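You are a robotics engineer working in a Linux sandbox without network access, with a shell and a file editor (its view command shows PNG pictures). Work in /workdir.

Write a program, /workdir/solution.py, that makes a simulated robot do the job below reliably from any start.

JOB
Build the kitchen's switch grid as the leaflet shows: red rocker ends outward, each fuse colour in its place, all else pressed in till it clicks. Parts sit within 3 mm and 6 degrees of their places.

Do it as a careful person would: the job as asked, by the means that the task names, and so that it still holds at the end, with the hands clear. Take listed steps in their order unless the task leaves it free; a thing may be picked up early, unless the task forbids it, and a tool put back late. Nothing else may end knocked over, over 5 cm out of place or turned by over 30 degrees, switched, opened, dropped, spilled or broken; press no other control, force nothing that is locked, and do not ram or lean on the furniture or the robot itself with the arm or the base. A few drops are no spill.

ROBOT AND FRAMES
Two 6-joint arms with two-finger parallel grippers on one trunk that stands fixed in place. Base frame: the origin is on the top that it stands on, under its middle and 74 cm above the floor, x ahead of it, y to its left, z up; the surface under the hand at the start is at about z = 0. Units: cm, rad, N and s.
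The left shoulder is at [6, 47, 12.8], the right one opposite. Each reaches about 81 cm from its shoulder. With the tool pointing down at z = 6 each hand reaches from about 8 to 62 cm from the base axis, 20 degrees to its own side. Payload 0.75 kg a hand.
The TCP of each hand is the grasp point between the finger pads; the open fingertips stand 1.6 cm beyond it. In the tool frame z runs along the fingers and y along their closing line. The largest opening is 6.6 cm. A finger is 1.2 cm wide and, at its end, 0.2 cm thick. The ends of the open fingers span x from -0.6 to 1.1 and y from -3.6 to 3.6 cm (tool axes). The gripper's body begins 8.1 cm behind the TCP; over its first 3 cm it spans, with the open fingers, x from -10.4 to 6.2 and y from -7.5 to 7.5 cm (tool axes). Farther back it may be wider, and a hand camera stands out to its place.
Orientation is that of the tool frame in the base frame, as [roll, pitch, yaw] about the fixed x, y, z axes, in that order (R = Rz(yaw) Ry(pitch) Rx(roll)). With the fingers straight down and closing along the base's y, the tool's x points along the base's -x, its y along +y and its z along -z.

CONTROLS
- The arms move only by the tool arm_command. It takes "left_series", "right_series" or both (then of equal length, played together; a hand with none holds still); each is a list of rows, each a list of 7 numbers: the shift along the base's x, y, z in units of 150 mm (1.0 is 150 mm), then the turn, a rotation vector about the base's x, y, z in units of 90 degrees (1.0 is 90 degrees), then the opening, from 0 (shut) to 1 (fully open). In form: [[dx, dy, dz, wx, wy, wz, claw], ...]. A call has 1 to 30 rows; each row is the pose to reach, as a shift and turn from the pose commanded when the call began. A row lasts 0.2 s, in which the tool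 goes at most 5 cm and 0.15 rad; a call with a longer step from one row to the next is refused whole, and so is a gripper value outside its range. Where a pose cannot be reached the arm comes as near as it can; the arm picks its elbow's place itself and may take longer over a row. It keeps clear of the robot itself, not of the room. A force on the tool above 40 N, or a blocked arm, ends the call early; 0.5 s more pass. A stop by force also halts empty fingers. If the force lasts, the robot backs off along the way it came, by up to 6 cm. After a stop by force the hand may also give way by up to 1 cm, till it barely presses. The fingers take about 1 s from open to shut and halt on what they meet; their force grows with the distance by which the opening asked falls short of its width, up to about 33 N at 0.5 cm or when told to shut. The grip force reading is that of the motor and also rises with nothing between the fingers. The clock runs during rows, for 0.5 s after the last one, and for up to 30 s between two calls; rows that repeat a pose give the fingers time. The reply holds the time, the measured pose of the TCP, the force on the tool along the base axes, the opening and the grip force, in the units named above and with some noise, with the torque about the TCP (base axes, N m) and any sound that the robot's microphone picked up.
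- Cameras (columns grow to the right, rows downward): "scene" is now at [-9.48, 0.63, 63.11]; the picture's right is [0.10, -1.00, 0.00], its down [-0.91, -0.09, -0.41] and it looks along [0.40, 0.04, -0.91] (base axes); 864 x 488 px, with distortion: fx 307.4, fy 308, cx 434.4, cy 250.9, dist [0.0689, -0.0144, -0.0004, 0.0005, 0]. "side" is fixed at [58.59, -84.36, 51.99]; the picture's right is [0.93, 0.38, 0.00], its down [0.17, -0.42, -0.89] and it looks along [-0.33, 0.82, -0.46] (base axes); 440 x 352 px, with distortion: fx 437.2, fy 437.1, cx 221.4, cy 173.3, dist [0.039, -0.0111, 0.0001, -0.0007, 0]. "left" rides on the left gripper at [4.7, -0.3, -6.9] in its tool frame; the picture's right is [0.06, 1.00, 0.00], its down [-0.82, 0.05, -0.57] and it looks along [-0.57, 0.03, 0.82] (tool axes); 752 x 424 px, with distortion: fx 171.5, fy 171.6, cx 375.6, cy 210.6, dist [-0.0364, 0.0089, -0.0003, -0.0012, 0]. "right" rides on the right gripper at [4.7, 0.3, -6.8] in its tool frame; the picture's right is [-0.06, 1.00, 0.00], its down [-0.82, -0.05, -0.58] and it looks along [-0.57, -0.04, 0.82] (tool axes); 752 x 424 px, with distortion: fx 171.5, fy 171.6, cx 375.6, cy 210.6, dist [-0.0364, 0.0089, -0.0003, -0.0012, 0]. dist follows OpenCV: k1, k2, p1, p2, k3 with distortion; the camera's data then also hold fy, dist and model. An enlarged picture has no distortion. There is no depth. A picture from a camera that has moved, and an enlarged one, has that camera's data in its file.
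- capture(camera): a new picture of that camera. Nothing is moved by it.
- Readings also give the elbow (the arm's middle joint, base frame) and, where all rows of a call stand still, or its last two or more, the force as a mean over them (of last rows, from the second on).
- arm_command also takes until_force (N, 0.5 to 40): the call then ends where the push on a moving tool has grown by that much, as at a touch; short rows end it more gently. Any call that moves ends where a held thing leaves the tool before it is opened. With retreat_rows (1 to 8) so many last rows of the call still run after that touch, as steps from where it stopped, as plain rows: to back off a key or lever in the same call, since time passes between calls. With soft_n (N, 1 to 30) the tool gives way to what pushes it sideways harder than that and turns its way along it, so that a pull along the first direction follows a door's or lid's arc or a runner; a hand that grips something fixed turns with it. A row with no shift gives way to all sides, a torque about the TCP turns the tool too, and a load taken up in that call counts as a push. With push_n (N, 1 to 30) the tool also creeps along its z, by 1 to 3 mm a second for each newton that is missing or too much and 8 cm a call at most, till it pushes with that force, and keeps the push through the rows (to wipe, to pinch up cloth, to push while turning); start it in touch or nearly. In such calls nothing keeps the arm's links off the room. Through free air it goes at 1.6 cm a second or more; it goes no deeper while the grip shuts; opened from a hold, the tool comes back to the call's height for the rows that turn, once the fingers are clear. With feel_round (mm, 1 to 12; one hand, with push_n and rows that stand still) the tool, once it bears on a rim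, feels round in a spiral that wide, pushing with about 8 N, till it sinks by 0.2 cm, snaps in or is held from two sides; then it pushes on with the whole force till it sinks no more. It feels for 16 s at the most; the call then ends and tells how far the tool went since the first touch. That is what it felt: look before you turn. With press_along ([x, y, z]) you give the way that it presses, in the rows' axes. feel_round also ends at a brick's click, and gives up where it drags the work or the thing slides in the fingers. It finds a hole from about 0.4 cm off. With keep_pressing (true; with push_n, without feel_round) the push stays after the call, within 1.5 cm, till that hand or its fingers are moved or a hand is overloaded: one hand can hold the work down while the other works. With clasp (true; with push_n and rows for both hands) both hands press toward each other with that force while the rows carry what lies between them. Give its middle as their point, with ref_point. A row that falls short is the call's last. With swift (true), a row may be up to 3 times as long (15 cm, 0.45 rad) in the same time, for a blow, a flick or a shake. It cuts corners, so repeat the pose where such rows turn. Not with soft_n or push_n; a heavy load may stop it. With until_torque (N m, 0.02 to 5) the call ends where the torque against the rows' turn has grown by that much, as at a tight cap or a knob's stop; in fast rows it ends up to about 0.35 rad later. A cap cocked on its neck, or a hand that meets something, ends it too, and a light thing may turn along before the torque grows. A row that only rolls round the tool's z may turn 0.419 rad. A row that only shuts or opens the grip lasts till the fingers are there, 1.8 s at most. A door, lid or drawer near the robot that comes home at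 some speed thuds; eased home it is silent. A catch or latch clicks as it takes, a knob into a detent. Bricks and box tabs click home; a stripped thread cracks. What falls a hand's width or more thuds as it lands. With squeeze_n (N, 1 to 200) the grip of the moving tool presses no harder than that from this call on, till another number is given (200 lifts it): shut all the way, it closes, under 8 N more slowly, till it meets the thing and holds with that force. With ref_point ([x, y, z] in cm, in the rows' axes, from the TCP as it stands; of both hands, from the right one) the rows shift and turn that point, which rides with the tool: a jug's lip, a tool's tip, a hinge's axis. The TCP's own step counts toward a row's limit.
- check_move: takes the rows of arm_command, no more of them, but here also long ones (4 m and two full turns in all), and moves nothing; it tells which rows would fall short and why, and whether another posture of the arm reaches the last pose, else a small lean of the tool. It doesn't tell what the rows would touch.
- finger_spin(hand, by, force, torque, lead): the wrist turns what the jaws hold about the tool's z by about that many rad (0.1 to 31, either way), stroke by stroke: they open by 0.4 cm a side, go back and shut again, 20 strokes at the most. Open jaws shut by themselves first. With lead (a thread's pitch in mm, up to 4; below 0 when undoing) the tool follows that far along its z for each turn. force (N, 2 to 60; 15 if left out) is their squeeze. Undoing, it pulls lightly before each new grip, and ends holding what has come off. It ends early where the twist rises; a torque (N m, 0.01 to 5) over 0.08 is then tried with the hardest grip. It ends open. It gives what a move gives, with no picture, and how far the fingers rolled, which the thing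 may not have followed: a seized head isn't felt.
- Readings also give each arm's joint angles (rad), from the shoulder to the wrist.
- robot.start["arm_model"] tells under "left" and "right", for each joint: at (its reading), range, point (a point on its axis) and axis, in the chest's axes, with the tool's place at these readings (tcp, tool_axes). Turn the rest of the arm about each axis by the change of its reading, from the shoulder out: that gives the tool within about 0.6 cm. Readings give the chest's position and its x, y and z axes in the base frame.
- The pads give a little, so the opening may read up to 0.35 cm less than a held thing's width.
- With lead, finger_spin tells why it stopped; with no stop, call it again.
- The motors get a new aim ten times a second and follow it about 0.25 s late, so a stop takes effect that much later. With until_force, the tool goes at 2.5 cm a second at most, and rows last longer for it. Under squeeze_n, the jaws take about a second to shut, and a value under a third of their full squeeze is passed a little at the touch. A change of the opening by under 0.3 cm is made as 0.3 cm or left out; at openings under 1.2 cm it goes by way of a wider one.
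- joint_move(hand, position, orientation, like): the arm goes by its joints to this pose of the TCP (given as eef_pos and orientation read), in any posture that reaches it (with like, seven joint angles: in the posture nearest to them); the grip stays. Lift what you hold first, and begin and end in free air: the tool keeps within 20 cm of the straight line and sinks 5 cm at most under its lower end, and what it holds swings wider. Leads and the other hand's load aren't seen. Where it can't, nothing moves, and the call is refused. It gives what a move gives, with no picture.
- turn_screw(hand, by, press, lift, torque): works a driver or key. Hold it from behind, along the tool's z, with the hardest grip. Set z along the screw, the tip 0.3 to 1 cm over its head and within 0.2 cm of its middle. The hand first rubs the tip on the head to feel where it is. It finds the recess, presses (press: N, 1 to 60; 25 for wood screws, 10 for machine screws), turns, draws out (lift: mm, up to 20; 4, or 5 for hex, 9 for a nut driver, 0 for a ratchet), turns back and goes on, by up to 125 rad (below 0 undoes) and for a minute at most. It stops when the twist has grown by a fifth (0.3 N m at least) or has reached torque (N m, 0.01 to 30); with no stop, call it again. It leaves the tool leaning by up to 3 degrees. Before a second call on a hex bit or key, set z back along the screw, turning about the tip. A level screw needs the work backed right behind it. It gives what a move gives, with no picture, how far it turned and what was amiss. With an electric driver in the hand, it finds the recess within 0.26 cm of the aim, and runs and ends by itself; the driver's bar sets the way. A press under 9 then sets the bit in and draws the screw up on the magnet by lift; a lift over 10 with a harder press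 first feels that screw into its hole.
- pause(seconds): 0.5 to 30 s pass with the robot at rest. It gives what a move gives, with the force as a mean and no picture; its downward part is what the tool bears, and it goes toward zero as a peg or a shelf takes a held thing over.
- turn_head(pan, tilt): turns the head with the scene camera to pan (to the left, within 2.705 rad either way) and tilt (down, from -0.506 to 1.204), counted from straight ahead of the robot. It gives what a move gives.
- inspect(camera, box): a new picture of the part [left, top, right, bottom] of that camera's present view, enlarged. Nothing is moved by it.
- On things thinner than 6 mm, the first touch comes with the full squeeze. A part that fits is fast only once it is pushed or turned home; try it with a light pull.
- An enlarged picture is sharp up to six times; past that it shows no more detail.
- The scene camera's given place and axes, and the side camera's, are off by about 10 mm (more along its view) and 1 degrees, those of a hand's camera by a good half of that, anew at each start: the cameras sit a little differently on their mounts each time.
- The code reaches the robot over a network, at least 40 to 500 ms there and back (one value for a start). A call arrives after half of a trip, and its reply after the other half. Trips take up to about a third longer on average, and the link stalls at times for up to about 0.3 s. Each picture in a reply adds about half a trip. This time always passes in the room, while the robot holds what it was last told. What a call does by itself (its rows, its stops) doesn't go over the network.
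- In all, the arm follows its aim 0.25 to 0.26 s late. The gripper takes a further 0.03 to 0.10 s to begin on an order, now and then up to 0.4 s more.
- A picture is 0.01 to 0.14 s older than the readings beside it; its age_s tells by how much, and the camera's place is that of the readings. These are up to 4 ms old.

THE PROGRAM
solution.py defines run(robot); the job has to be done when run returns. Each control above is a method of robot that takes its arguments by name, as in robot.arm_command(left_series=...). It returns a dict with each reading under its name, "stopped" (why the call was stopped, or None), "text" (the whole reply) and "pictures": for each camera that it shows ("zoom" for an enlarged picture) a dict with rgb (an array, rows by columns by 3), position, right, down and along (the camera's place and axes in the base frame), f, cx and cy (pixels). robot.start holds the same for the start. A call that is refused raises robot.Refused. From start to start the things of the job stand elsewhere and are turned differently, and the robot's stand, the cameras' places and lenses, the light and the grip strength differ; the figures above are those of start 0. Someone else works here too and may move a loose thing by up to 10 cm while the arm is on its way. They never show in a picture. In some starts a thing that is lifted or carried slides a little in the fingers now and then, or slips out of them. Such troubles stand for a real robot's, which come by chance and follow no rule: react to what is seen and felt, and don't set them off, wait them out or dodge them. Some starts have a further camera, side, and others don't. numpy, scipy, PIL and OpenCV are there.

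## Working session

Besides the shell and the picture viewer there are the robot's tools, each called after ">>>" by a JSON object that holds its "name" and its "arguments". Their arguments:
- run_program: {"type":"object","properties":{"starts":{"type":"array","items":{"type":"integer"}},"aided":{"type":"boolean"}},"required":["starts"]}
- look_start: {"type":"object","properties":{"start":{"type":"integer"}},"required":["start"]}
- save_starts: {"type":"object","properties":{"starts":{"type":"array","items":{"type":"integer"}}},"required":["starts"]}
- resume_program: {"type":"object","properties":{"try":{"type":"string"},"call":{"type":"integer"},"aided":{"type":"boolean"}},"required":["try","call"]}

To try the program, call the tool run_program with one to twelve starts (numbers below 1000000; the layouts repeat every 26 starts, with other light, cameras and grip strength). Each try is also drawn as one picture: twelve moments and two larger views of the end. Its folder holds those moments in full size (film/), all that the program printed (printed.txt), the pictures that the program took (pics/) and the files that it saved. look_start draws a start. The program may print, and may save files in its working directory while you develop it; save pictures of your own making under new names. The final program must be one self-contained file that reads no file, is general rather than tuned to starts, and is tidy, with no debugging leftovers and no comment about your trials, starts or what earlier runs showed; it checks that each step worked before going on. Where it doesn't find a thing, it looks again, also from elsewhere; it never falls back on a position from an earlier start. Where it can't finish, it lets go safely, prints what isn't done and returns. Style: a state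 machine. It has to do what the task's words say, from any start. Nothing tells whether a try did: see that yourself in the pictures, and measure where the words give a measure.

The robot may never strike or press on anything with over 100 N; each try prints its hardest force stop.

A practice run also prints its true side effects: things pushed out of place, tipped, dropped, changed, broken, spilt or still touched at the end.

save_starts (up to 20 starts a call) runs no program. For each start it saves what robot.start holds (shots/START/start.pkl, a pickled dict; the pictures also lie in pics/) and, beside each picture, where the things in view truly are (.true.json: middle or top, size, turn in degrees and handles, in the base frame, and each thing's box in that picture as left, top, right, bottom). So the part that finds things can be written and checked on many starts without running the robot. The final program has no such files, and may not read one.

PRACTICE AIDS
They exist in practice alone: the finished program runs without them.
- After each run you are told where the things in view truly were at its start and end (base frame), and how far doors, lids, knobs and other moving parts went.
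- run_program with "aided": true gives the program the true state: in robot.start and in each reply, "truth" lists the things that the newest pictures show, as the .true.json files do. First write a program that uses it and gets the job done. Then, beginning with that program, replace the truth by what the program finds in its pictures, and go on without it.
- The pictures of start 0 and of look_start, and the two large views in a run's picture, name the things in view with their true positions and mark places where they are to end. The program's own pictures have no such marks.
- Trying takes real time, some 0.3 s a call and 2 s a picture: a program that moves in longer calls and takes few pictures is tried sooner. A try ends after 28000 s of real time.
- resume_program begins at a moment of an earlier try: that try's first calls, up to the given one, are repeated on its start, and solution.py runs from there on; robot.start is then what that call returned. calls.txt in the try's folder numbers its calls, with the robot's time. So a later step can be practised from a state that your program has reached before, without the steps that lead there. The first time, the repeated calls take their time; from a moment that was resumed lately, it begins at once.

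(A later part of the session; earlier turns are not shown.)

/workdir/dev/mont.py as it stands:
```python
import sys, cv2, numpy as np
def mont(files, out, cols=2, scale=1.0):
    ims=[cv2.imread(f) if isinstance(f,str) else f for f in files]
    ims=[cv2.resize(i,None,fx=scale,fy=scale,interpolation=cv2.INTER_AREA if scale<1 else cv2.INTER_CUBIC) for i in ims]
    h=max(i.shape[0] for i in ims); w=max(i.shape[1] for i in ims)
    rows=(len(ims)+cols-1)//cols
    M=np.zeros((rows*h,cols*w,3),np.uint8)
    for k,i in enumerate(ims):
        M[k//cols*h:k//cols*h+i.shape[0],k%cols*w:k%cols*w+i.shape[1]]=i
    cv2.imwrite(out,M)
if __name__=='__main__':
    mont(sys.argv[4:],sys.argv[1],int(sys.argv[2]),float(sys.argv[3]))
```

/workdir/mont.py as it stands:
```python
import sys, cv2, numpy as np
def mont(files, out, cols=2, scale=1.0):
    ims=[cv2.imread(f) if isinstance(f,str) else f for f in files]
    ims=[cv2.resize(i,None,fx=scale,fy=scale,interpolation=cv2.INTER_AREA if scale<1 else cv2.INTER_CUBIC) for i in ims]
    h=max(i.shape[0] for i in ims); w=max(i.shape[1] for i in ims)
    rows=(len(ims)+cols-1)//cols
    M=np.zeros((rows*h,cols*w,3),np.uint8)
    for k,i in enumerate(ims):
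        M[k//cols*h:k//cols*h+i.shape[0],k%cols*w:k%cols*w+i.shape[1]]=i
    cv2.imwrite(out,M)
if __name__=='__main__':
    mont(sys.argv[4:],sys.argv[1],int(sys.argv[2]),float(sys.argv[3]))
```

```bash
cd /workdir; cat dev/tr.py; cat dev/sum.py; cat dev/pic.py
```

```text
# per call: tool pose, force, width and the truth of the things that moved;  tr.py run first last
import sys,pickle,re,numpy as np
from scipy.spatial.transform import Rotation
run,a,b=sys.argv[1],int(sys.argv[2]),int(sys.argv[3])
d=pickle.load(open(f'/workdir/runs/{run}/log.pkl','rb')); log=d['log']
P=open(f'/workdir/runs/{run}/printed.txt').read().split('\n')
marks={}
for l in P:
    m=re.match(r'\[(\d+) (\d+)s cpu\d+\] (\w+)',l)
    if m: marks.setdefault(int(m[1]),[]).append(m[3])
base=min(marks) if marks else 0
seen=[]
key=lambda t:(t['name'],tuple(t['centre']),t['tilt'],t['yaw'])
known=set()
for i,l in enumerate(log):
    i+=base; r=l['reply']; tr=r.get('truth') or []
    new=[t for t in tr if key(t) not in known]; known|={key(t) for t in tr}
    if not a<=i<=b: continue
    s='%d %s '%(i,'/'.join(marks.get(i,[])))
    if l['name']=='arm_command':
        h='left' if 'left_series' in l['args'] else 'right'
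        R=Rotation.from_euler('xyz',r[h+'_orientation']).as_matrix()
        s+='%s n%d %s slant %d F%s w%.2f g%.0f %s %s'%(h[0],len(l['args'][h+'_series']),np.round(r[h+'_eef_pos'],2).tolist(),np.degrees(np.arccos(-R[2,2])),np.round(r[h+'_ft_force']).astype(int).tolist(),r[h+'_grip_width'],r[h+'_gripper_force'],r.get('heard') or '',(r['stopped'] or '')[:70])
    else: s+=l['name']
    for t in new: s+='  | %s %s y%d t%d'%(t['name'].split()[-1],t['centre'],t['yaw'],t['tilt'])
    print(s)
# one line per state sequence + troubles
import sys,re
for run in sys.argv[1:]:
    L=open(f'/workdir/runs/{run}/printed.txt').read().split('\n'); print('==',run); line=''
    for i,l in enumerate(L):
        m=re.match(r'\[(\d+) (\d+)s cpu\d+\] (\w+)',l)
        if m:
            s=m[3]
            if s=='choose': print(line); line=f'{m[1]} {m[2]}s'
            else: line+=' '+dict(approach='A',grasp='G',line_up='L',insert='I',push_home='P',set_down='D',recover='REC').get(s,s)
        elif l.startswith('  PLAN'): w=l.split(); line+='('+w[1][0]+' '+w[2]+' t'+re.search(r'tilt (\d+)',l)[1]+' '+re.search(r'(w\S+) slant (\S+) -> (\S+)',l).expand(r'\1 \2>\3')+')'
        elif l.startswith('    peck') and ' 0.5 ' in l[:14]: line+='.'
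        elif l.startswith('    felt'): line+='f'
        elif 'heard: snap' in l: line+='*'
        elif l.startswith('TROUBLE'): line+=' <'+L[i-1][:60]+'>'
        elif l.startswith('    width'):
            w=l.split()
            if not -0.4<float(w[1])-float(w[3])<0.3: line+='w'+w[1]
    print(line)
# pic.py RUN cols scale call... : the debug pictures at or just after these calls (a-b for all in a range; rN for the raw picture of call N)
import sys,glob,re,os,pickle,cv2; sys.path.insert(0,'/workdir/dev')
from mont import mont
run=sys.argv[1]; F=sorted((int(re.search(r'/d(\d+)_',f)[1]),f) for f in glob.glob(f'/workdir/runs/{run}/d*.jpg')); out=[]; log=None
for a in sys.argv[4:]:
    if a[0]=='r':
        log=log or pickle.load(open(f'/workdir/runs/{run}/log.pkl','rb'))['log']; n=int(a[1:])
        n=next(k for k in range(n,len(log)) if log[k]['name']=='inspect'); out.append((f'r{n}',cv2.imdecode(log[n]['reply']['pictures']['zoom']['rgb'],1)[:,:,::-1].copy()))
    elif '-' in a: lo,hi=map(int,a.split('-')); out+=[(os.path.basename(f),cv2.imread(f)) for n,f in F if lo<=n<=hi]
    else: out+=[(os.path.basename(f),cv2.imread(f)) for n,f in F if n>=int(a)][:1]
for t,i in out: cv2.putText(i,t.replace('.jpg',''),(5,22),0,0.8,(0,255,255),2)
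mont([i for _,i in out],'/workdir/v/a.png',int(sys.argv[2]),float(sys.argv[3]))
```

```bash
cd /workdir; python dev/tr.py 028_start126 468 505 | cut -c1-260; echo; python dev/tr.py 028_start128 455 498 | cut -c1-260
```

```text
468  r n2 [37.11, -30.02, 3.79] slant 1 F[1, 0, 5] w2.01 g33  
469 line_up r n7 [30.23, -9.13, 12.54] slant 1 F[-2, -4, -2] w2.01 g33  
470  inspect
471  r n3 [34.71, 0.55, 12.02] slant 1 F[-5, -9, -3] w2.01 g33  
472  inspect
473  r n1 [34.69, 0.7, 10.5] slant 0 F[4, 8, 0] w2.01 g33  
474  inspect
475  r n1 [34.7, 0.52, 9.07] slant 1 F[7, 10, 1] w2.01 g33  
476  inspect  | module [34.8, 2.6, 6.0] y-79 t0
477 lay_plate r n2 [34.69, 0.52, 8.92] slant 0 F[4, 7, 10] w2.01 g33    | carrier [27.7, 6.9, 6.8] y101 t0
478  r n4 [34.66, 0.14, 9.03] slant 1 F[-4, -7, -9] w2.73 g0    | housing [30.9, 6.1, 3.4] y-80 t0  | carrier [27.1, 9.7, 6.8] y100 t0  | carrier [27.6, 6.9, 6.8] y101 t0  | carrier [28.2, 4.2, 6.8] y-80 t0  | carrier [28.6, 1.4, 6.9] y100 t0  | grommet [31.6,
479  r n2 [34.6, 0.14, 10.95] slant 1 F[-7, -11, -11] w4.33 g0    | housing [30.8, 6.1, 4.6] y-79 t9  | carrier [26.9, 10.1, 7.3] y100 t9  | carrier [27.4, 7.4, 7.7] y101 t9  | carrier [28.0, 4.7, 8.2] y-79 t9  | carrier [28.4, 2.0, 8.6] y100 t9  | grommet [31
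480 check_seat inspect  | carrier [28.5, 2.0, 8.6] y100 t9  | module [33.1, 11.2, 6.5] y-79 t10  | holder [27.5, 7.3, 6.8] y-80 t9
481 recover r n2 [34.63, -0.26, 13.24] slant 3 F[-7, -12, -11] w5.04 g0    | housing [30.8, 5.6, 6.5] y-79 t13  | carrier [26.8, 9.8, 8.9] y101 t13  | carrier [27.3, 7.2, 9.5] y102 t13  | carrier [27.9, 4.5, 10.1] y-79 t13  | carrier [28.4, 1.8, 10.8] y101 t13
482  r n9 [35.55, -2.81, 10.77] slant 8 F[-7, -8, -2] w5.03 g0  stopped in row 3 (right hand): the force on the tool passed its limit   | housing [32.2, 3.0, 3.4] y-78 t0  | carrier [28.3, 6.5, 6.8] y102 t0  | carrier [28.8, 3.7, 6.8] y102 t0  | carrier [29.5,
483 recover r n2 [34.81, -3.55, 13.18] slant 12 F[-6, -10, -3] w5.73 g0  
484  r n8 [24.44, -45.84, 25.16] slant 4 F[2, 1, 2] w5.73 g0  
485  inspect
486  inspect
487  inspect
488  inspect
489  inspect
490  inspect
491  inspect
492  inspect
493 choose/look_closer l n8 [31.82, 2.65, 13.99] slant 5 F[-4, 8, -2] w6.48 g0  
494  inspect
495  l n10 [31.87, 2.3, 14.04] slant 4 F[4, -6, 1] w6.48 g0  
496  inspect
497 press l n3 [31.53, 2.46, 12.39] slant 4 F[0, -1, 2] w0.00 g25  
498  l n1 [31.69, 2.45, 10.54] slant 4 F[0, -1, 3] w0.00 g24  
499  l n1 [31.72, 2.36, 10.56] slant 4 F[-3, 6, -1] w0.00 g24  
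500  l n3 [31.76, 2.28, 9.44] slant 4 F[1, -2, 15] w0.00 g24  
501  l n1 [31.78, 2.27, 9.43] slant 4 F[-1, 0, 20] w0.00 g25  
502  l n2 [31.74, 2.27, 9.31] slant 4 F[-3, 3, 28] w0.00 g24 snap   | module [36.0, -0.6, 6.0] y-79 t0
503  l n3 [31.73, 2.26, 11.89] slant 4 F[1, 0, -3] w4.00 g0  
504 choose l n9 [25.16, 44.8, 25.96] slant 4 F[3, 0, 2] w4.00 g0  

455  r n1 [43.67, -24.15, 4.14] slant 20 F[-1, -2, 2] w3.29 g0  
456  r n2 [43.71, -24.12, 4.1] slant 20 F[-3, -3, 0] w1.99 g33  
457 line_up r n7 [33.18, -7.56, 12.9] slant 21 F[-3, -6, -2] w1.99 g33  
458  inspect
459  r n3 [39.18, 1.43, 12.44] slant 21 F[-5, -10, -3] w1.99 g33  
460  inspect
461  r n1 [39.06, 1.6, 12.07] slant 20 F[6, 10, -1] w1.99 g33  
462  inspect
463  r n1 [39.07, 1.58, 10.7] slant 21 F[4, 9, 0] w1.99 g33  
464  inspect
465  r n1 [38.92, 1.56, 9.41] slant 21 F[6, 9, 1] w1.99 g33  
466  inspect
467 lay_plate r n2 [38.95, 1.52, 9.34] slant 21 F[2, 5, 7] w1.99 g33  
468  r n4 [38.95, 1.3, 9.35] slant 21 F[-1, -4, -8] w2.72 g1    | carrier [33.4, 7.0, 6.8] y89 t0  | carrier [33.6, 12.5, 6.8] y-91 t0  | carrier [33.4, 4.2, 6.8] y89 t0  | grommet [36.5, 4.9, 2.2] y-159 t0  | grommet [36.6, 11.7, 2.2] y99 t0  | holder [33.6, 
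469  r n2 [38.3, 1.61, 11.79] slant 20 F[-2, -3, -9] w4.41 g1    | housing [36.1, 8.7, 4.8] y-95 t11  | carrier [33.0, 8.3, 8.5] y85 t11  | carrier [33.3, 11.0, 7.9] y85 t11  | carrier [33.5, 13.7, 7.4] y-95 t11  | carrier [32.8, 5.6, 9.0] y85 t11  | grommet [
470 check_seat inspect  | carrier [33.5, 13.8, 7.4] y-95 t11
471 rub r n10 [36.87, 6.9, 12.34] slant 20 F[5, 7, 2] w0.00 g25    | housing [36.0, 7.2, 3.4] y-96 t0  | carrier [32.8, 6.1, 6.8] y84 t0  | carrier [33.1, 8.9, 6.8] y84 t0  | carrier [33.4, 11.6, 6.8] y-95 t0  | carrier [32.5, 3.3, 6.8] y86 t0  | grommet [35.7
472  r n1 [36.66, 6.93, 10.25] slant 20 F[6, 10, 1] w0.00 g25  
473  r n2 [36.55, 6.83, 9.15] slant 21 F[5, 7, 5] w0.00 g25    | module [38.9, 5.5, 6.0] y-96 t0
474  r n2 [36.41, 6.9, 8.67] slant 23 F[6, 9, 10] w0.00 g25    | module [39.5, 11.0, 6.0] y-96 t0
475  r n3 [37.49, 7.89, 12.85] slant 26 F[0, -1, -3] w4.01 g0  
476 check_seat inspect
477 recover r n2 [38.2, 8.87, 18.01] slant 30 F[-6, -9, -3] w4.81 g0  
478  r n9 [27.03, -43.22, 27.46] slant 4 F[3, 1, 1] w4.81 g0  
479  inspect
480  inspect
481  inspect
482  inspect
483  inspect
484  inspect
485  inspect
486  inspect
487 choose/look_closer l n8 [35.82, 6.23, 13.78] slant 3 F[-3, 5, 0] w6.48 g0  
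488  inspect
489  l n10 [35.13, 6.41, 12.85] slant 1 F[4, -5, 0] w6.48 g0  
490  l n3 [35.07, 6.39, 12.9] slant 1 F[4, -6, 1] w6.48 g0  
491  inspect
492 press l n5 [35.5, 6.05, 11.91] slant 2 F[-1, 1, 0] w0.00 g26  
493  l n1 [35.57, 6.01, 10.1] slant 2 F[-1, -1, 2] w0.00 g26  
494  l n3 [35.48, 6.13, 8.94] slant 2 F[-2, 3, 15] w0.00 g26  
495  l n1 [35.5, 6.12, 8.91] slant 2 F[0, 1, 22] w0.00 g26  
496  l n2 [35.5, 6.17, 8.78] slant 2 F[-3, 3, 30] w0.00 g26 snap 
497  l n3 [35.47, 6.26, 11.58] slant 2 F[0, -1, -2] w4.01 g0  
498 choose l n9 [26.39, 45.76, 25.63] slant 3 F[4, 0, 3] w4.01 g0  
```

```bash
cd /workdir; awk '/^\[463 /,0' runs/028_start126/printed.txt | cut -c1-200 | head -90
```

```text
[463 717s cpu184] choose
[463 717s cpu184] approach
  PLAN right plate [ 34.  -23.6   2.4] tilt 0 w2.1 slant 0 -> 0 seat [29.9  6.   7.2] cost 1.4
    orient right  blur 5 tries 0 sup 0.62 n 374 [-0.4 -0.6  0.1  0.5  0.1  1.1]
    turned 0.56
    examine 1 plate sup [0.6  0.3  0.32] [ 0. -0.  0.  0. -0.  0.]
[466 721s cpu184] grasp
    landed [ 0.6 -0.7 -0.1 -0.   0.2  0.3] [-0.2  0.1  1.8]
    width 2.01 of 2.08 [ 0.8 -1.   0.6  0.1  0.3  0.3]
[469 725s cpu184] line_up
    outside [ 36. -30.   2.] 8 [[36.0, -30.0, 8.0]]
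    orient right housing blur 3 tries 0 sup 0.62 n 104 [ 1.3  0.9 -0.1 -0.4 -2.4  3.4]
    housing [-0.9 -0.9 -0.1 -0.   0.1 -0.2]
    orient right housing blur 4 tries 0 sup 0.46 n 289 [-0.6 -0.6 -0.3  0.9 -5.   2.5]
    housing [ 0.1  0.5  0.  -0.   0.2 -0.1]
    hold sup 0.69 (0.69) n 281 [-0.5 -0.   0.1 -0.2 -0.6  0. ]
    over [ 0.9  0.5 -1.3 -0.1 -0.5  0.1]
    orient right housing blur 4 tries 0 sup 0.43 n 247 [-0.3  0.5  0.1 -1.2 -0.7 -1.2]
    housing [ 0.1 -0.3 -0.   0.   0.   0.1]
    hold sup 0.72 (0.72) n 281 [-0. -0. -0.  0.  0. -0.]
    over [ 0.4  1.4 -0.7  0.   0.6 -0.2]
    orient right housing blur 4 tries 0 sup 0.51 n 246 [-0.1  0.  -0.4 -0.1 -6.3  1.7]
    housing [-0.4 -0.1  0.1 -0.   0.2 -0.1]
    hold sup 0.70 (0.70) n 237 [-0.1 -0.  -0.1 -0.3 -0.4  0. ]
    over [ 0.6 -0.2 -4.6 -0.  -0.2 -0. ]
[477 733s cpu187] lay_plate
    peck [ 0.6 -0.1 -2.1  0.6 -0.3 -0.1] [4.4 6.8 9.8]
[480 738s cpu187] check_seat
    orient right  blur 4 tries 2 sup 0.35 n 123 [ 2.8 -0.1  0.6  0.9  1.8  0.4]
    orient right housing blur 3 tries 5 sup 0.06 n 77 [ 2.5 -0.   0.1  1.1 -0.3 17.2]
    seat sup 0.15 q0.68 [-0.5  1.6  8.6 -0.  -0.5  0.2]
check_seat: the plate is not to be seen in its seat
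TROUBLE Trouble
[481 738s cpu188] recover
   TEXT stops so far: 1, the hardest at 40 N | stopped in row 3 (right hand): the force on the tool passed its limit at 40 N (the readings are from after the stop); the commanded pose is now the measu
recover: the right arm was hindered: stopped in row 3 (right hand): the force on the tool passed its limit at 40 N (the readings are from after the stop); the commanded pose is now the measured one
TROUBLE Trouble
[483 741s cpu188] recover
  follow housing [ 1.24 -3.13  0.   -0.   -0.    0.01] 0.43 157
  follow plate [ 1.17 -3.09 -0.06 -0.   -0.01  0.02] 0.7 350
[493 745s cpu193] choose
[493 745s cpu193] look_closer
    orient left  blur 4 tries 0 sup 0.50 n 113 [-0.3 -0.1  0.2 -2.4 -0.3  0.7]
    orient left  blur 3 tries 0 sup 0.55 n 123 [-0.2  0.1  0.1 -1.7 -0.3 -3.5]
    turned 0.51
    examine 2 plate sup [0.59 0.33 0.29] [ 0.1 -0.1 -0.   0.1  0.2  0.1]
[497 756s cpu194] press
    push 7 [-0.6  0.4  1.4  0.1  0.1 -0.1] [ 1.2 -1.9 15.4] 0.0
    push 14 [-0.4  0.3  1.3 -0.  -0.  -0.1] [-1.   0.1 19.6] 0.0
   TEXT heard: snap | stops so far: 1, the hardest at 40 N
    push 21 [-0.8  0.3  0.1  0.1  0.1 -0.2] [-2.6  3.4 28.4] 0.0
[504 766s cpu194] choose
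the switch grid is built
 
 
 
 
 
 
 
 
 
 
 
 
 
 
 
 
 
 
 
 
 
 
 
 
 
 
 
 
 
 
 
 
 
 
 
 
 
```

```bash
cd /workdir; cat src/b_things.py
```

```text
# ---------------------------------------------------------------- the things of the job (cm)

MAT, WOOD, WHITE, GREY, SILVER, SLATE, BLACK, RED, BROWN, GOLD, HOLE, METAL, FINGER, SHADED, UNKNOWN = range(15)

COLUMNS = (-4.2, -1.4, 1.4, 4.2)     # x of the four ways in the housing's frame; the key corner is at +x, +y
ROW = 3.1                            # y of the switch row; the fuse row lies opposite
HOLES = (-3.4, 3.4)
FLOOR, POST_TOP, FRAME_TOP, RIM = 2.0, 5.6, 6.4, 6.7
BEZEL_TOP = 1.17                     # over the underside of a module's flange
BOARD_TOP = 1.2


def housing_shape():
    inside = 14.1
    solids = [prism(centred(18, 18), 0, 1.6, WOOD), prism(centred(inside, inside), 1.6, FLOOR, WHITE)]
    solids += pierced(14.6, -7.3, 7.3, [([0], 0, inside, inside)], 1.6, RIM, WHITE)
    solids += [prism(centred(1.4, 1.4, x, y), FLOOR, POST_TOP, WHITE) for x in (-6.35, 6.35) for y in (-6.35, 6.35)]
    solids += [prism(circle(1.96, x), FLOOR - 0.01, FLOOR + 0.005, HOLE) for x in HOLES]
    solids.append(prism([(7.05, 5.95), (7.05, 7.05), (5.95, 7.05)], POST_TOP, FRAME_TOP, GOLD))
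    return Shape(solids, 0.4)


def frame_shape():
    solids = pierced(13.9, -6.95, 6.95, [(COLUMNS, y, 2.3, 4.1) for y in (-ROW, ROW)], -0.8, 0, SLATE)
    solids[-1] = prism([(-6.95, 5.15), (6.95, 5.15), (6.95, 5.9), (5.9, 6.95), (-6.95, 6.95)], -0.8, 0, SLATE)
    stripe = prism([(6.6, 5.5), (6.75, 5.7), (5.7, 6.75), (5.5, 6.6)], 0, 0.01, GOLD)
    return Shape(solids + [stripe], 0.4)


def plate_shape():
    windows = [(COLUMNS, -ROW, 2.24, 2.7), (COLUMNS, ROW, 2.24, 3.52)]
    return Shape(pierced(14.8, -7.4, 7.4, windows, -0.55, 0, SILVER), 0.4)


def module_solids():
    solids = [prism(centred(1.9, 3.7), -2.4, -2.17, GREY, centred(2.2, 4.0)), prism(centred(2.2, 4.0), -2.17, 0, GREY),
              prism(centred(2.5, 4.6), 0, 0.25, WHITE)]
    for side, y in itertools.product((-1, 1), (-1.01, 1.01)):
        place = pose((1.1 * side, y, -1.725), rot(EY * side * np.pi / 2))
        solids.append(prism(circle(0.52, n=8), 0, 0.01, GOLD).moved(place))
    return solids


def switch_shape():
    rocker = pose((0, 0, 1.407), rot(EX * 0.126))
    ends = [prism(rectangle(-0.75, 0.75, a, b), -0.4, 0, colour).moved(rocker)
            for a, b, colour in ((-1.135, 0.416, WHITE), (0.416, 1.135, RED))]
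    return Shape(module_solids() + [prism(centred(2.1, 3.4), 0.25, BEZEL_TOP, WHITE)] + ends, 0.2)


def holder_shape():
    bezel = pierced(2.1, -1.275, 1.275, [([0], 0, 1.15, 1.7)], 0.25, BEZEL_TOP, WHITE)
    return Shape(module_solids() + bezel + [prism(centred(1.15, 1.7), 0.25, 0.5, HOLE)], 0.2)


def carrier_shape(colour):
    sideways = pose(R=np.array([EY, EZ, EX]).T)
    stem = [bar.moved(sideways) for bar in pierced(1.62, -2.35, 0, [([0], -1.1, 0.8, 2.15)], -0.51, 0.51, colour)]
    return Shape(stem + [prism(centred(0.65, 1.2), -2.6, -2.35, colour, centred(1.02, 1.62)),
                         prism(centred(1.35, 1.94), 0, 0.95, colour), prism(circle(0.5, n=6), -2.1, -0.1, METAL)], 0.15)


def grommet_shape():
    return Shape([prism(circle(1.5), -0.6, -0.35, BLACK, circle(1.9)), prism(circle(1.9), -0.35, 0, BLACK),
                  prism(circle(2.6), 0, 0.8, BLACK), prism(circle(2.6), 0.8, 0.9, BLACK, circle(2.4))], 0.3)


def switch_board_shape():
    return Shape([prism(centred(23, 28), 0, BOARD_TOP, WOOD)], 0.5)


def fuse_board_shape():
    rack = pierced(20, -12.6, -9.8, [((-8.1, -2.7, 2.7, 8.1), -11.2, 1.16, 1.75)], BOARD_TOP, 2.4, WOOD)
    return Shape([prism(centred(23, 28), 0, BOARD_TOP, WOOD)] + rack, 0.5)


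@functools.lru_cache(maxsize=64)
def fingers_shape(opening):
    """Two wedges in the tip frame: the tool's frame, moved to the middle between the finger ends."""
    solids = []
    for side in (-1, 1):
        root, tip = (rectangle(x0, x1, *sorted(side * (opening / 2 + y) for y in ys))
                     for x0, x1, *ys in ((-2.58, 1.57, 0.6, 2.81), (-0.5, 0.5, -0.01, 0.16)))
        solids.append(prism(root, -5.6, 0, FINGER, tip))
    return Shape(solids, 0.1)


FUSES = {'red fuse': RED, 'brown fuse': BROWN, 'black fuse': BLACK}
SHAPES = {'housing': housing_shape(), 'frame': frame_shape(), 'plate': plate_shape(), 'grommet': grommet_shape(),
          'switch board': switch_board_shape(), 'fuse board': fuse_board_shape(), 'switch': switch_shape(),
          'holder': holder_shape(), **{kind: carrier_shape(colour) for kind, colour in FUSES.items()}}
ARM_BASE = Shape([prism(circle(21.5), 0, 6, FINGER), prism(circle(19.5), 6, 18, FINGER)])
MAST = Shape([prism(circle(9, 3), 0, 9, FINGER), prism(circle(7, 1), 9, 40, FINGER)])
STAND = Shape([prism(centred(12.5, 12.5), 0, 2.1, WOOD)])    # the rails under the frame and the plate
GLOOM = Shape([prism(centred(14, 14), 5.3, 5.4, SLATE)])     # the dark that shows through the seated frame's windows
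HALF_TURN = turn(EZ, np.pi)


class Thing:
    """Something on the table: its kind and its pose.

    sure tells whether a close look has shown the kind, and looks from how many close views the pose comes.
    After failures to see or to grip it, it is not taken before two views agree on it."""

    def __init__(self, kind, T, sure=False):
        self.kind, self.T, self.sure = kind, T, sure
        self.looks = self.failures = 0

    @property
    def shape(self):
        return SHAPES[self.kind]

    @property
    def middle(self):
        return apply(self.T, self.shape.middle)

    def __iter__(self):
        return iter((self.shape, self.T))


class Seat:
    """Where a part belongs in the housing's frame.

    depth is how far the part travels once it has entered, play how high it may stand before it is pressed home,
    and stages are the heights at which it is lined up on its way down."""

    def __init__(self, kind, position, depth, play, stages, ways=1):
        self.kind, self.depth, self.play, self.stages = kind, depth, play, (*stages, depth + 0.35)
        self.poses = np.array([level(*position, 2 * np.pi * k / ways) for k in range(ways)])
        self.filled = False

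    def nearest(self, housing, T):
        """Of the poses that the part may have in this seat, the one that is turned most like T."""
        candidates = housing @ self.poses
        return candidates[(candidates[:, :3, :3] * T[:3, :3]).sum((1, 2)).argmax()]

    def takes(self, housing, T):
        """Tells whether a part at this pose has entered the seat."""
        step = offset(T, self.nearest(housing, T))
        return np.hypot(*step[:2]) < 0.4 and -0.6 < step[2] < self.play + 0.15 and lean(T) < 0.12 and abs(step[5]) < 0.2


def leaflet():
    """The steps of the job, each a list of seats."""
    fuses = ('brown fuse', 'red fuse', 'brown fuse', 'black fuse')
    return [[Seat('grommet', (x, 0, FLOOR), 0.6, 0.35, (6.2,), 24) for x in HOLES],
            [Seat('frame', (0, 0, FRAME_TOP), 1.1, 0.2, (3.4,))],
            [Seat('switch', (x, ROW, FRAME_TOP), 2.4, 0.9, (4.4,)) for x in COLUMNS],
            [Seat('holder', (x, -ROW, FRAME_TOP), 2.4, 0.9, (4.4,), 2) for x in COLUMNS],
            [Seat(kind, (x, -ROW, FRAME_TOP + BEZEL_TOP), 2.6, 0.45, (4.4,), 2) for kind, x in zip(fuses, COLUMNS)],
            [Seat('plate', (0, 0, RIM + 0.55), 0.87, 0.5, (3.9, 2.3))]]
```

```bash
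cd /workdir; cat src/h_plan.py
```

```text
# ---------------------------------------------------------------- planning

DOWN = np.diag([-1.0, 1.0, -1.0])
HOVER = 2.8     # how far behind a grip the hand stops to look
OVERSHOOT = 0.12    # how much deeper than they are aimed the fingers tend to land
EASY = 3.0      # for a plan that costs less, no better one is sought


def pointing_down(x, y, z, yaw=0.0, slant=0.0):
    return pose((x, y, z), rot(EZ * yaw) @ rot(EY * slant) @ DOWN)


class Grip:
    """The pose of the finger tips in a part's frame; seats tells whether the part can be put in like this."""

    def __init__(self, T, width, room, cost, seats, rough=False):
        self.T, self.width, self.opening = T, width, round(min(width + room, 6.6), 2)
        self.cost, self.seats, self.rough = cost, seats, rough

    def changed(self, T, seats):
        return Grip(T, self.width, self.opening - self.width, 0, self.seats and seats)


def fan(middle, line, width, room, widest, cost=0.0, depths=()):
    """Grips about one closing line, given as a rotation vector that turns the y axis into it.

    Without depths the tips stay over the middle, and the grips can seat the part."""
    grips = []
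    for slant, flip in itertools.product(np.radians(np.arange(-widest, widest + 1, 7)), (0, np.pi)):
        R = rot(line) @ rot(EY * slant) @ DOWN @ rot(EZ * flip)
        if not depths:
            grips.append(Grip(pose(middle + R[:, 2] * (0.3, 0.3, 0) + EZ * 0.5 * abs(np.sin(slant)), R),
                              width, room, cost + 5 * slant ** 2 + 1.2 * abs(slant), True))
        grips += [Grip(pose(middle + depth * R[:, 2], R), width, room, cost + 2 * (depths[0] - depth), False) for depth in depths]
    return grips


@functools.lru_cache(maxsize=None)
def grips_for(kind):
    along, across, upright = 0 * EZ, EZ * np.pi / 2, EX * np.pi / 2
    if kind in ('switch', 'holder'):
        bezel, height = (3.4, 3.8) if kind == 'switch' else (2.55, 3.58)
        return [*fan((0, 0, 0.56), along, bezel, min(1.3, 4.4 - bezel), 35),
                *fan((0, 0, 0.12), along, 4.6, 1.3, 140, 0, (0.75, 0.4)),
                *fan((0, 0, 1.0), along, bezel, 1.2, 63, 0.6, (0.25,)),
                *fan((0, 0, 0.12), across, 2.5, 1.3, 140, 0.5, (0.75,)),
                *fan((0, 0, height / 2 - 2.4), upright, height, 1.3, 182, 0.5, (0.6, 0.2))]
    if kind in FUSES:
        return [*fan((0, 0, 0.25), along, 2.0, 1.2, 35),
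                *fan((0, 0, 0.25), across, 1.4, 1.1, 21, 0.4),
                *fan((0, 0, 0.5), along, 2.0, 1.2, 140, 0, (0.45, 0.3, 0.15)),
                *fan((0, 0, 0.5), across, 1.4, 1.2, 140, 0.3, (0.55, 0.3)),
                *fan((0, 0, -0.8), upright, 3.6, 1.2, 182, 0.8, (0.35,))]
    if kind == 'grommet':
        grips = []
        for line in np.outer(np.arange(8) * np.pi / 8, EZ):
            grips += fan((0, 0, 0.3), line, 2.6, 1.2, 14) + fan((0, 0, 0.45), line, 2.6, 1.2, 182, 0, (0.5, 0.25, 0.05))
        return grips + fan((0, 0, 0.15), upright, 1.5, 1.3, 182, 0.5, (0.5,))
    if kind == 'frame':
        places = [((x, 0), along, 2.1) for x in COLUMNS]
        places += [((x, y), across, 3.3) for x in COLUMNS[1:3] for y in (-4.0, -2.2, 2.2, 4.0)]
        return [grip for at, line, width in places for grip in fan((*at, -0.72), line, width, 1.3, 28, 0.15 * np.hypot(*at))]
    places = [((x, 2.3), across, 3.36) for x in COLUMNS[1:3]] + [((x, 2.3), across, 2.08) for x in (-6.36, 6.36)]
    places += [((x, 6.13), along, 2.54) for x in COLUMNS]
    return [grip for at, line, width in places for grip in fan((*at, -0.4), line, width, 1.2, 28, 0.15 * np.hypot(*at))]


def pinches(part):
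    """Rough grips from about above, good only for taking a part out of a tight place."""
    corners, grips = apply(part.T, part.shape.corners), []
    lines = [np.arctan2(axis[1], axis[0]) for axis in part.T[:3, :3].T if abs(axis[2]) < 0.6]
    for line, askew, slant, roll, flip, depth in itertools.product(
            lines, (-0.25, 0, 0.25), (-0.6, -0.3, 0, 0.3, 0.6), (-0.25, 0, 0.25), (0, np.pi), (0.45, 0.1, -0.25)):
        R = rot(EZ * (line + askew - np.pi / 2)) @ rot(EY * slant) @ rot(EX * roll) @ DOWN @ rot(EZ * flip)
        span = (corners - part.middle) @ R[:, 1]
        T = pose(part.middle + R @ (0, (span.max() + span.min()) / 2, depth), R)
        cost = 3 * (abs(askew) + abs(roll) + 0.45 - depth) + abs(slant)
        grips.append(Grip(inv(part.T) @ T, round(np.ptp(span), 1), 0.8, cost, False, rough=True))
    return grips


@functools.lru_cache(maxsize=None)
def finger_points(opening):
    points = []
    for side, back in itertools.product((-1, 1), (0, 0.35, 0.7, 1.2, 1.8, 2.6, 3.8, 5.2, 6.6)):
        xs = np.linspace(-0.5 - 0.372 * back, 0.5 + 0.19 * back + 0.5 * (back > 6), 3)
        points += [(x, side * (opening / 2 + y), -back) for x in xs for y in (0.107 * back, min(0.17 + 0.473 * back, 2.9))]
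    return np.array(points)


# Points on the gripper's rail, its two cameras and the wrist, in the tip frame.
BODY = np.array([(x, y, -back) for x, backs, width in (
    (2.5, (9.2, 12.5), 7.7), (-2.5, (9.2, 12.5), 7.7), (4.9, (8.5,), 1), (6.0, (9.8,), 1), (-4.2, (9.8,), 2.4),
    (-7.3, (11.5,), 2.4), (-10.7, (10.6,), 2.4), (-11.6, (14.5,), 2.4), (4, (15, 18, 22), 3.5), (-4, (18, 22), 3.5))
    for back in backs for y in np.linspace(-width, width, 2 + int(width / 1.6))])
BARE = Relief([])


def headroom(relief, tips, points, margin):
    """For each tip pose: the least height of some points of the hand over what lies within a margin of them."""
    placed = points @ np.swapaxes(tips[..., :3, :3], -1, -2) + tips[..., None, :3, 3]
    return (placed[..., 2] - relief.at(placed, margin)).min(-1)


def sights(tips, distance):
    """The direction to the hand's camera from a point that lies this far ahead of the tips."""
    return tips[..., :3, :3] @ unit(np.array([4.35, 0, -8.5 - distance]))


def awkwardness(arm, relief, tips, opening, lift, daring=0.0):
    """A cost for each tip pose: infinite where the hand cannot be there or that much higher."""
    cost = np.full(len(tips), np.inf)
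    k = np.flatnonzero(arm.can_reach(tips) & arm.can_reach(raised(tips, lift)) & (tips[:, 2, 2] < -0.42))
    k = k[headroom(relief, tips[k], BODY, 1.5 - daring) > 0.9 - daring]
    k = k[headroom(relief, tips[k], finger_points(opening), 0.125 - daring / 4) > 0.02 - daring / 4]
    good = tips[k]
    cost[k] = (0.8 * (headroom(relief, good, finger_points(opening), 0.5) < 0)
               + 0.6 * np.clip(2.5 - headroom(relief, good, BODY, 2.0), 0, 2)
               + 0.4 * ~arm.can_reach(raised(good, lift), 0.08) + 0.3 * ~arm.can_reach(raised(good, lift), 0.2)
               + 0.03 * arm.calibration.rough_angles(good)[:, 5] ** 2 + 0.5 * (1 + good[:, 2, 2]) + np.abs(good[:, 2, 1]))
    return cost


class Plan:
    """An arm takes a part with a grip, and brings it to a seat or else sets it down; goal is the part's pose there."""

    def __init__(self, cost, arm, part, grip, goal, seat=None):
        self.cost, self.arm, self.part, self.grip, self.goal, self.seat = cost, arm, part, grip, goal, seat


def cheapest(plans):
    return min(filter(None, plans), key=lambda plan: plan.cost, default=None)


class Planner:
    """Finds the easiest way to get a part into a seat, or nearer to that; daring narrows the margins."""

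    def __init__(self, world, arms, part, daring=0.0):
        self.world, self.arms, self.part, self.daring = world, arms, part, daring
        self.relief = world.relief(part)
        self.seatings = [way for arm in arms for way in self.ways_in(arm, grips_for(part.kind))]
        self.seatings.sort(key=lambda plan: plan.cost)

    def burden(self, arm, tips, opening, lift):
        return awkwardness(arm, self.relief, tips, opening, lift, self.daring) + self.world.shunned(tips)

    def costs(self, arm, grips, T, picking):
        """The cost of each grip on the part at this pose, as it is taken there or let go."""
        cost = np.zeros(len(grips))
        for opening in {grip.opening for grip in grips}:
            k = [k for k, grip in enumerate(grips) if grip.opening == opening]
            tips = T @ np.array([grips[j].T for j in k])
            cost[k] = self.burden(arm, tips, opening if picking else grips[k[0]].width + 0.5, 4.0)
            if picking:
                hovers = backed(tips, HOVER)
                clear = (arm.can_reach(hovers, -0.03) & (headroom(self.relief, hovers, BODY, 1.0) > 0.5)
                         & (headroom(self.relief, hovers, finger_points(opening), 0.5 - self.daring / 2) > 0.3)
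                         & (headroom(self.relief, backed(tips, HOVER / 2), finger_points(opening), 0) > 0))
                cost[k] += np.where(clear, 2.5 * np.maximum(STEEP + 0.1 - sights(tips, HOVER)[:, 2], 0), np.inf)
        return cost

    def pickings(self, grips, hovering):
        """The cost of each pair of arm and grip that can take the part where it is."""
        costs = {(arm, grip): cost for arm in self.arms
                 for grip, cost in zip(grips, self.costs(arm, grips, self.part.T, True)) if cost < np.inf}
        for arm, grip in costs if hovering else ():
            costs[arm, grip] += 0 if arm is hovering and hovers_at(arm, self.part.T @ grip.T) else 1
        return costs

    def ways_in(self, arm, grips):
        grips, ways = [grip for grip in grips if grip.seats], []
        for seat in self.world.seats(False):
            short = seat.depth + 0.3 if seat.kind == 'plate' else 0.05
            for T in self.world.housing.T @ seat.poses if seat.kind == self.part.kind else ():
                costs = zip(grips, self.costs(arm, grips, raised(T, short), False))
                ways += [Plan(cost + grip.cost, arm, self.part, grip, T, seat) for grip, cost in costs if cost < np.inf]
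        return ways

    def direct(self, pickings, seatings):
        due = self.world.open_seats()
        return cheapest(Plan(way.cost + pickings[way.arm, way.grip], way.arm, self.part, way.grip, way.goal, way.seat)
                        for way in seatings if (way.arm, way.grip) in pickings and way.seat in due)

    def spots(self):
        """Level, roomy places on the table, with a cost for each."""
        points = np.array(list(itertools.product(np.arange(11, 46, 2.0), np.arange(-42, 43, 2.0), [0.0])))
        points[:, 2] = self.relief.at(points)
        room = 2.8 if family_of(self.part.kind) == 'module' else 2.0
        flat = (self.relief.at(points, room) - self.relief.at(points, -room) < 0.05) & (points[:, 2] < BOARD_TOP + 0.05)
        flat &= (self.relief.at(points, room + 1.0) < points[:, 2] + 1.3) & (Relief([], self.world.barred).at(points, 4) == 0)
        points = points[flat]
        crowded = sum(self.relief.at(points, room + more) > points[:, 2] + 1.3 for more in (3, 6))
        near_edge = np.maximum(np.abs(points[:, 1]) - 32, 0)
        return points, 0.4 * crowded + 0.1 * near_edge + 0.01 * np.linalg.norm(points - self.part.middle, axis=1)

    def stance(self, R):
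        """The part's pose on a level top at the origin."""
        return pose((0, 0, -(self.part.shape.corners @ R[2]).min()), R)

    def strain(self, R, grips):
        """A cost for each grip on the part in a stance: infinite where the hand would meet the table."""
        tips = self.stance(R) @ np.array([grip.T for grip in grips]).reshape(-1, 4, 4)
        fingers = [headroom(BARE, tip, finger_points(grip.opening), 0) for tip, grip in zip(tips, grips)]
        clear = (np.abs(tips[:, 2, 1]) < 0.4) & (headroom(BARE, tips, BODY, 0) > 0.95 - self.daring) & (np.array(fingers) > 0.05)
        return np.where(clear, 0.5 * (1 + tips[:, 2, 2]) + 2 * np.abs(tips[:, 2, 1]), np.inf)

    def setting_down(self, pickings, turns, penalty):
        """The easiest way to put the part elsewhere in one of some stances, such that the work can go on from there."""
        options = sorted(((grip.cost + grip.seats + cost + strain, k, arm, grip) for k, R in enumerate(turns)
                          for ((arm, grip), cost), strain in zip(pickings.items(), self.strain(R, [grip for _, grip in pickings]))
                          if strain < np.inf), key=lambda option: option[0])
        places, best = functools.lru_cache(lambda k: self.places(turns[k])), None
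        for cost, k, arm, grip in options[:24]:
            if best is None or penalty + cost + places(k)[1].min(initial=np.inf) < best.cost:
                goals, later = places(k)
                total = penalty + cost + later + self.burden(arm, goals @ grip.T, grip.opening, 5.0)
                if total.min(initial=np.inf) < (np.inf if best is None else best.cost):
                    best = Plan(total.min(), arm, self.part, grip, goals[total.argmin()])
        return best

    def places(self, R):
        """Poses of the part in a stance on the table, and the cost of going on from each."""
        points, spot_cost = self.spots()
        goals = poses(points[:, None], spin(2, np.arange(18) * np.pi / 9)).reshape(-1, 4, 4) @ self.stance(R)
        later = [cost + self.burden(arm, goals @ grip.T, grip.opening, 5.0) for cost, arm, grip in self.sequels(R)]
        cost = np.repeat(spot_cost, 18) + np.min(later, 0, initial=np.inf)
        return goals[cost < np.inf], cost[cost < np.inf]

    def sequels(self, R):
        """A few ways to take the part from a stance and seat it or turn it further up, as (cost, arm, grip)."""
        if R[2, 2] > 0.99:
            costs = {(way.arm, way.grip): way.cost for way in self.seatings[::-1]}
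            return sorted(((cost, *pair) for pair, cost in costs.items()), key=lambda way: way[0])[:6]
        grips = grips_for(self.part.kind)
        costs = self.strain(R, grips) + np.min([self.strain(S, grips) for S in self.righted(R)[:2]], 0)
        costs += [grip.cost for grip in grips]
        return [(costs[k] + way.cost, arm, grips[k])
                for way in self.seatings[:1] for k in np.argsort(costs)[:2] for arm in self.arms]

    def righted(self, R):
        """The stances that come next on the way to standing upright."""
        spins = (0, 8, *range(1, 8), *range(9, 16)) if self.part.kind == 'grommet' else (0, 8)
        return [np.eye(3)] if R[2, 2] > -0.15 else [rot(EY * np.pi / 2) @ rot(EZ * k * np.pi / 8) for k in spins]

    def detour(self, pickings, plan):
        """Where that is easier than the plan, stands the part up, lays it on its side or only takes it out into the open."""
        T = self.part.T
        for turns, penalty in (([np.eye(3)], 2), (self.righted(T), 6), ([toppled(self.part.kind, T)], 9)):
            if not plan or plan.cost > penalty + 1:
                plan = cheapest([plan, self.setting_down(pickings, turns, penalty)])
        return plan

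    def best(self, hovering=None):
        """hovering is the arm that is over the part already, if one is."""
        pickings = self.pickings(grips_for(self.part.kind), hovering)
        plan = self.direct(pickings, self.seatings)
        if self.part.kind in World.LARGE:
            return plan
        plan = self.detour(pickings, plan)
        if not plan or plan.cost > 13:
            pinchings = self.pickings(pinches(self.part), hovering)
            plan = cheapest([plan, self.setting_down(pinchings, [toppled(self.part.kind, self.part.T)], 11)])
        return plan

    def onward(self, arm, grip):
        """The way on for the part, which the arm holds like this."""
        pickings = {(arm, grip): 0.0}
        plan = self.direct(pickings, self.ways_in(arm, [grip]))
        return plan if plan or self.part.kind in World.LARGE else self.detour(pickings, None)


def hovers_at(arm, goal):
    distance, angle = gap(arm.tip, backed(goal, HOVER))
    return distance < 1.6 and angle < 0.3


def easiest(arms, relief, point, distances, yaws, opening, views=()):
    """An arm and a pose of its tips that points at a point from about above, from the first distance that leaves room.

    The first yaws are liked best, and so are lines of sight that are free and unlike those of some views."""
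    turns = np.array([rot(EZ * yaw) @ rot(EY * slant) @ DOWN for yaw in yaws for slant in (0, -0.2, 0.2, -0.4, 0.4, -0.6, 0.6)])
    for distance in distances:
        tips = backed(poses(point, turns), distance)
        lines = sights(tips, distance)
        along = point + lines[:, None] * np.arange(3.5, 10, 0.25)[:, None]
        liking = 2 * np.abs(tips[:, 2, 0]) + 8 * np.maximum(STEEP + 0.15 - lines[:, 2], 0) + 0.02 * np.arange(len(tips))
        liking += 3 * (along[..., 2] < relief.at(along, 0.5)).any(1)
        liking += sum(15 * np.maximum(lines @ unit(view.T[:3, 3] - point) - 0.8, 0) for view in views)
        liking[headroom(relief, tips, finger_points(opening), 1.0) < 1.2] = np.inf
        costs = np.array([awkwardness(arm, relief, tips, opening, 2.0, 0.5) + liking for arm in arms])
        if costs.min() < np.inf:
            row, column = np.unravel_index(costs.argmin(), costs.shape)
            return arms[row], tips[column]
    return None, None


def hand_points(arm):
    """Points on the hand and on what it holds."""
    held = [] if arm.held is None else [apply(arm.held.T, arm.held.shape.edges[0][::5])]
    return np.vstack([finger_points(round(arm.width, 1))[::2], BODY, *held])


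def beside(arm, relief, T):
    """A pose of the tips to one side of this one, from which the camera sees past a large thing in the hand."""
    shifts = [(*(T[:2, :2] @ rot(EZ * angle)[:2, 1] * 11), 0.6) for angle in (0, np.pi, 0.6, -0.6, np.pi + 0.6, np.pi - 0.6)]
    tips = poses(T[:3, 3] + shifts, T[:3, :3])
    free = 3 * (headroom(relief, tips, hand_points(arm), 2.5) > 1) + 3 * arm.can_reach(tips) + 0.5 * arm.can_reach(tips, 0.1)
    return tips[np.argmax(free - 0.1 * np.linalg.norm(tips[:, :2, 3] - (T @ arm.held.T)[:2, 3], axis=1))]


def climb(arm, T, height):
    """Tip poses that lead up from a pose to a height: straight up, and aside only where the joints demand it."""
    if height < T[2, 3] + 0.3:
        return []
    steps = np.array([raised(T, rise) for rise in np.linspace(0.3, height - T[2, 3], 30)])
    straight = list(steps[np.logical_and.accumulate(arm.can_reach(steps, -0.04))][-1:])
    if straight and straight[0][2, 3] > height - 0.01:
        return straight
    outward = unit((T[:3, 3] - arm.chain.shoulder) * (1, 1, 0))
    options = poses(steps[-1, :3, 3] + np.outer(sorted(np.arange(-12, 12.1, 0.5), key=abs), outward), T[:3, :3])
    return straight + list(options[arm.can_reach(options, -0.03)][:1])


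def track(arm, *stops):
    """The poses that the tips pass as the joints go straight from stop to stop."""
    q = arm.calibration.rough_angles(np.array(stops))
    return np.array([arm.calibration.tip(angles) for a, b in zip(q, q[1:]) for angles in np.linspace(a, b, 30)])


def way_to(arm, relief, goal):
    """Tip poses that lead from where the arm is to the goal, high enough over everything.

    Parts lie close to the table's edge, so one that is carried gains its height on the way inward."""
    start, points = arm.tip, hand_points(arm)
    for margin, detour, height in itertools.product((1.5, 0.5), ([], [pointing_down(27, 22 * arm.side, 22)]), range(4, 23, 2)):
        up, down = [start, *climb(arm, start, height)], [goal, *climb(arm, goal, height)]
        tips = track(arm, up[-1], *detour, down[-1])
        if headroom(relief, tips, points, margin).min() > 1.7:
            outside = arm.held and abs(start[1, 3]) > max(30, abs(tips[12, 1, 3]) + 4)
            lows = ([start, *climb(arm, start, low), tips[12]] for low in range(6, height - 2, 2) if outside)
            up = next((low for low in lows if headroom(relief, track(arm, *low[-2:]), points, margin).min() > 1.7), up)
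            if outside: print('    outside', start[:3, 3].round(0), height, [T[:3, 3].round(0).tolist() for T in up[1:]])  # dev
            return [*up[1:], *detour, *down[::-1]]
    return [*climb(arm, start, 16), *climb(arm, goal, 16)[::-1], goal]
```

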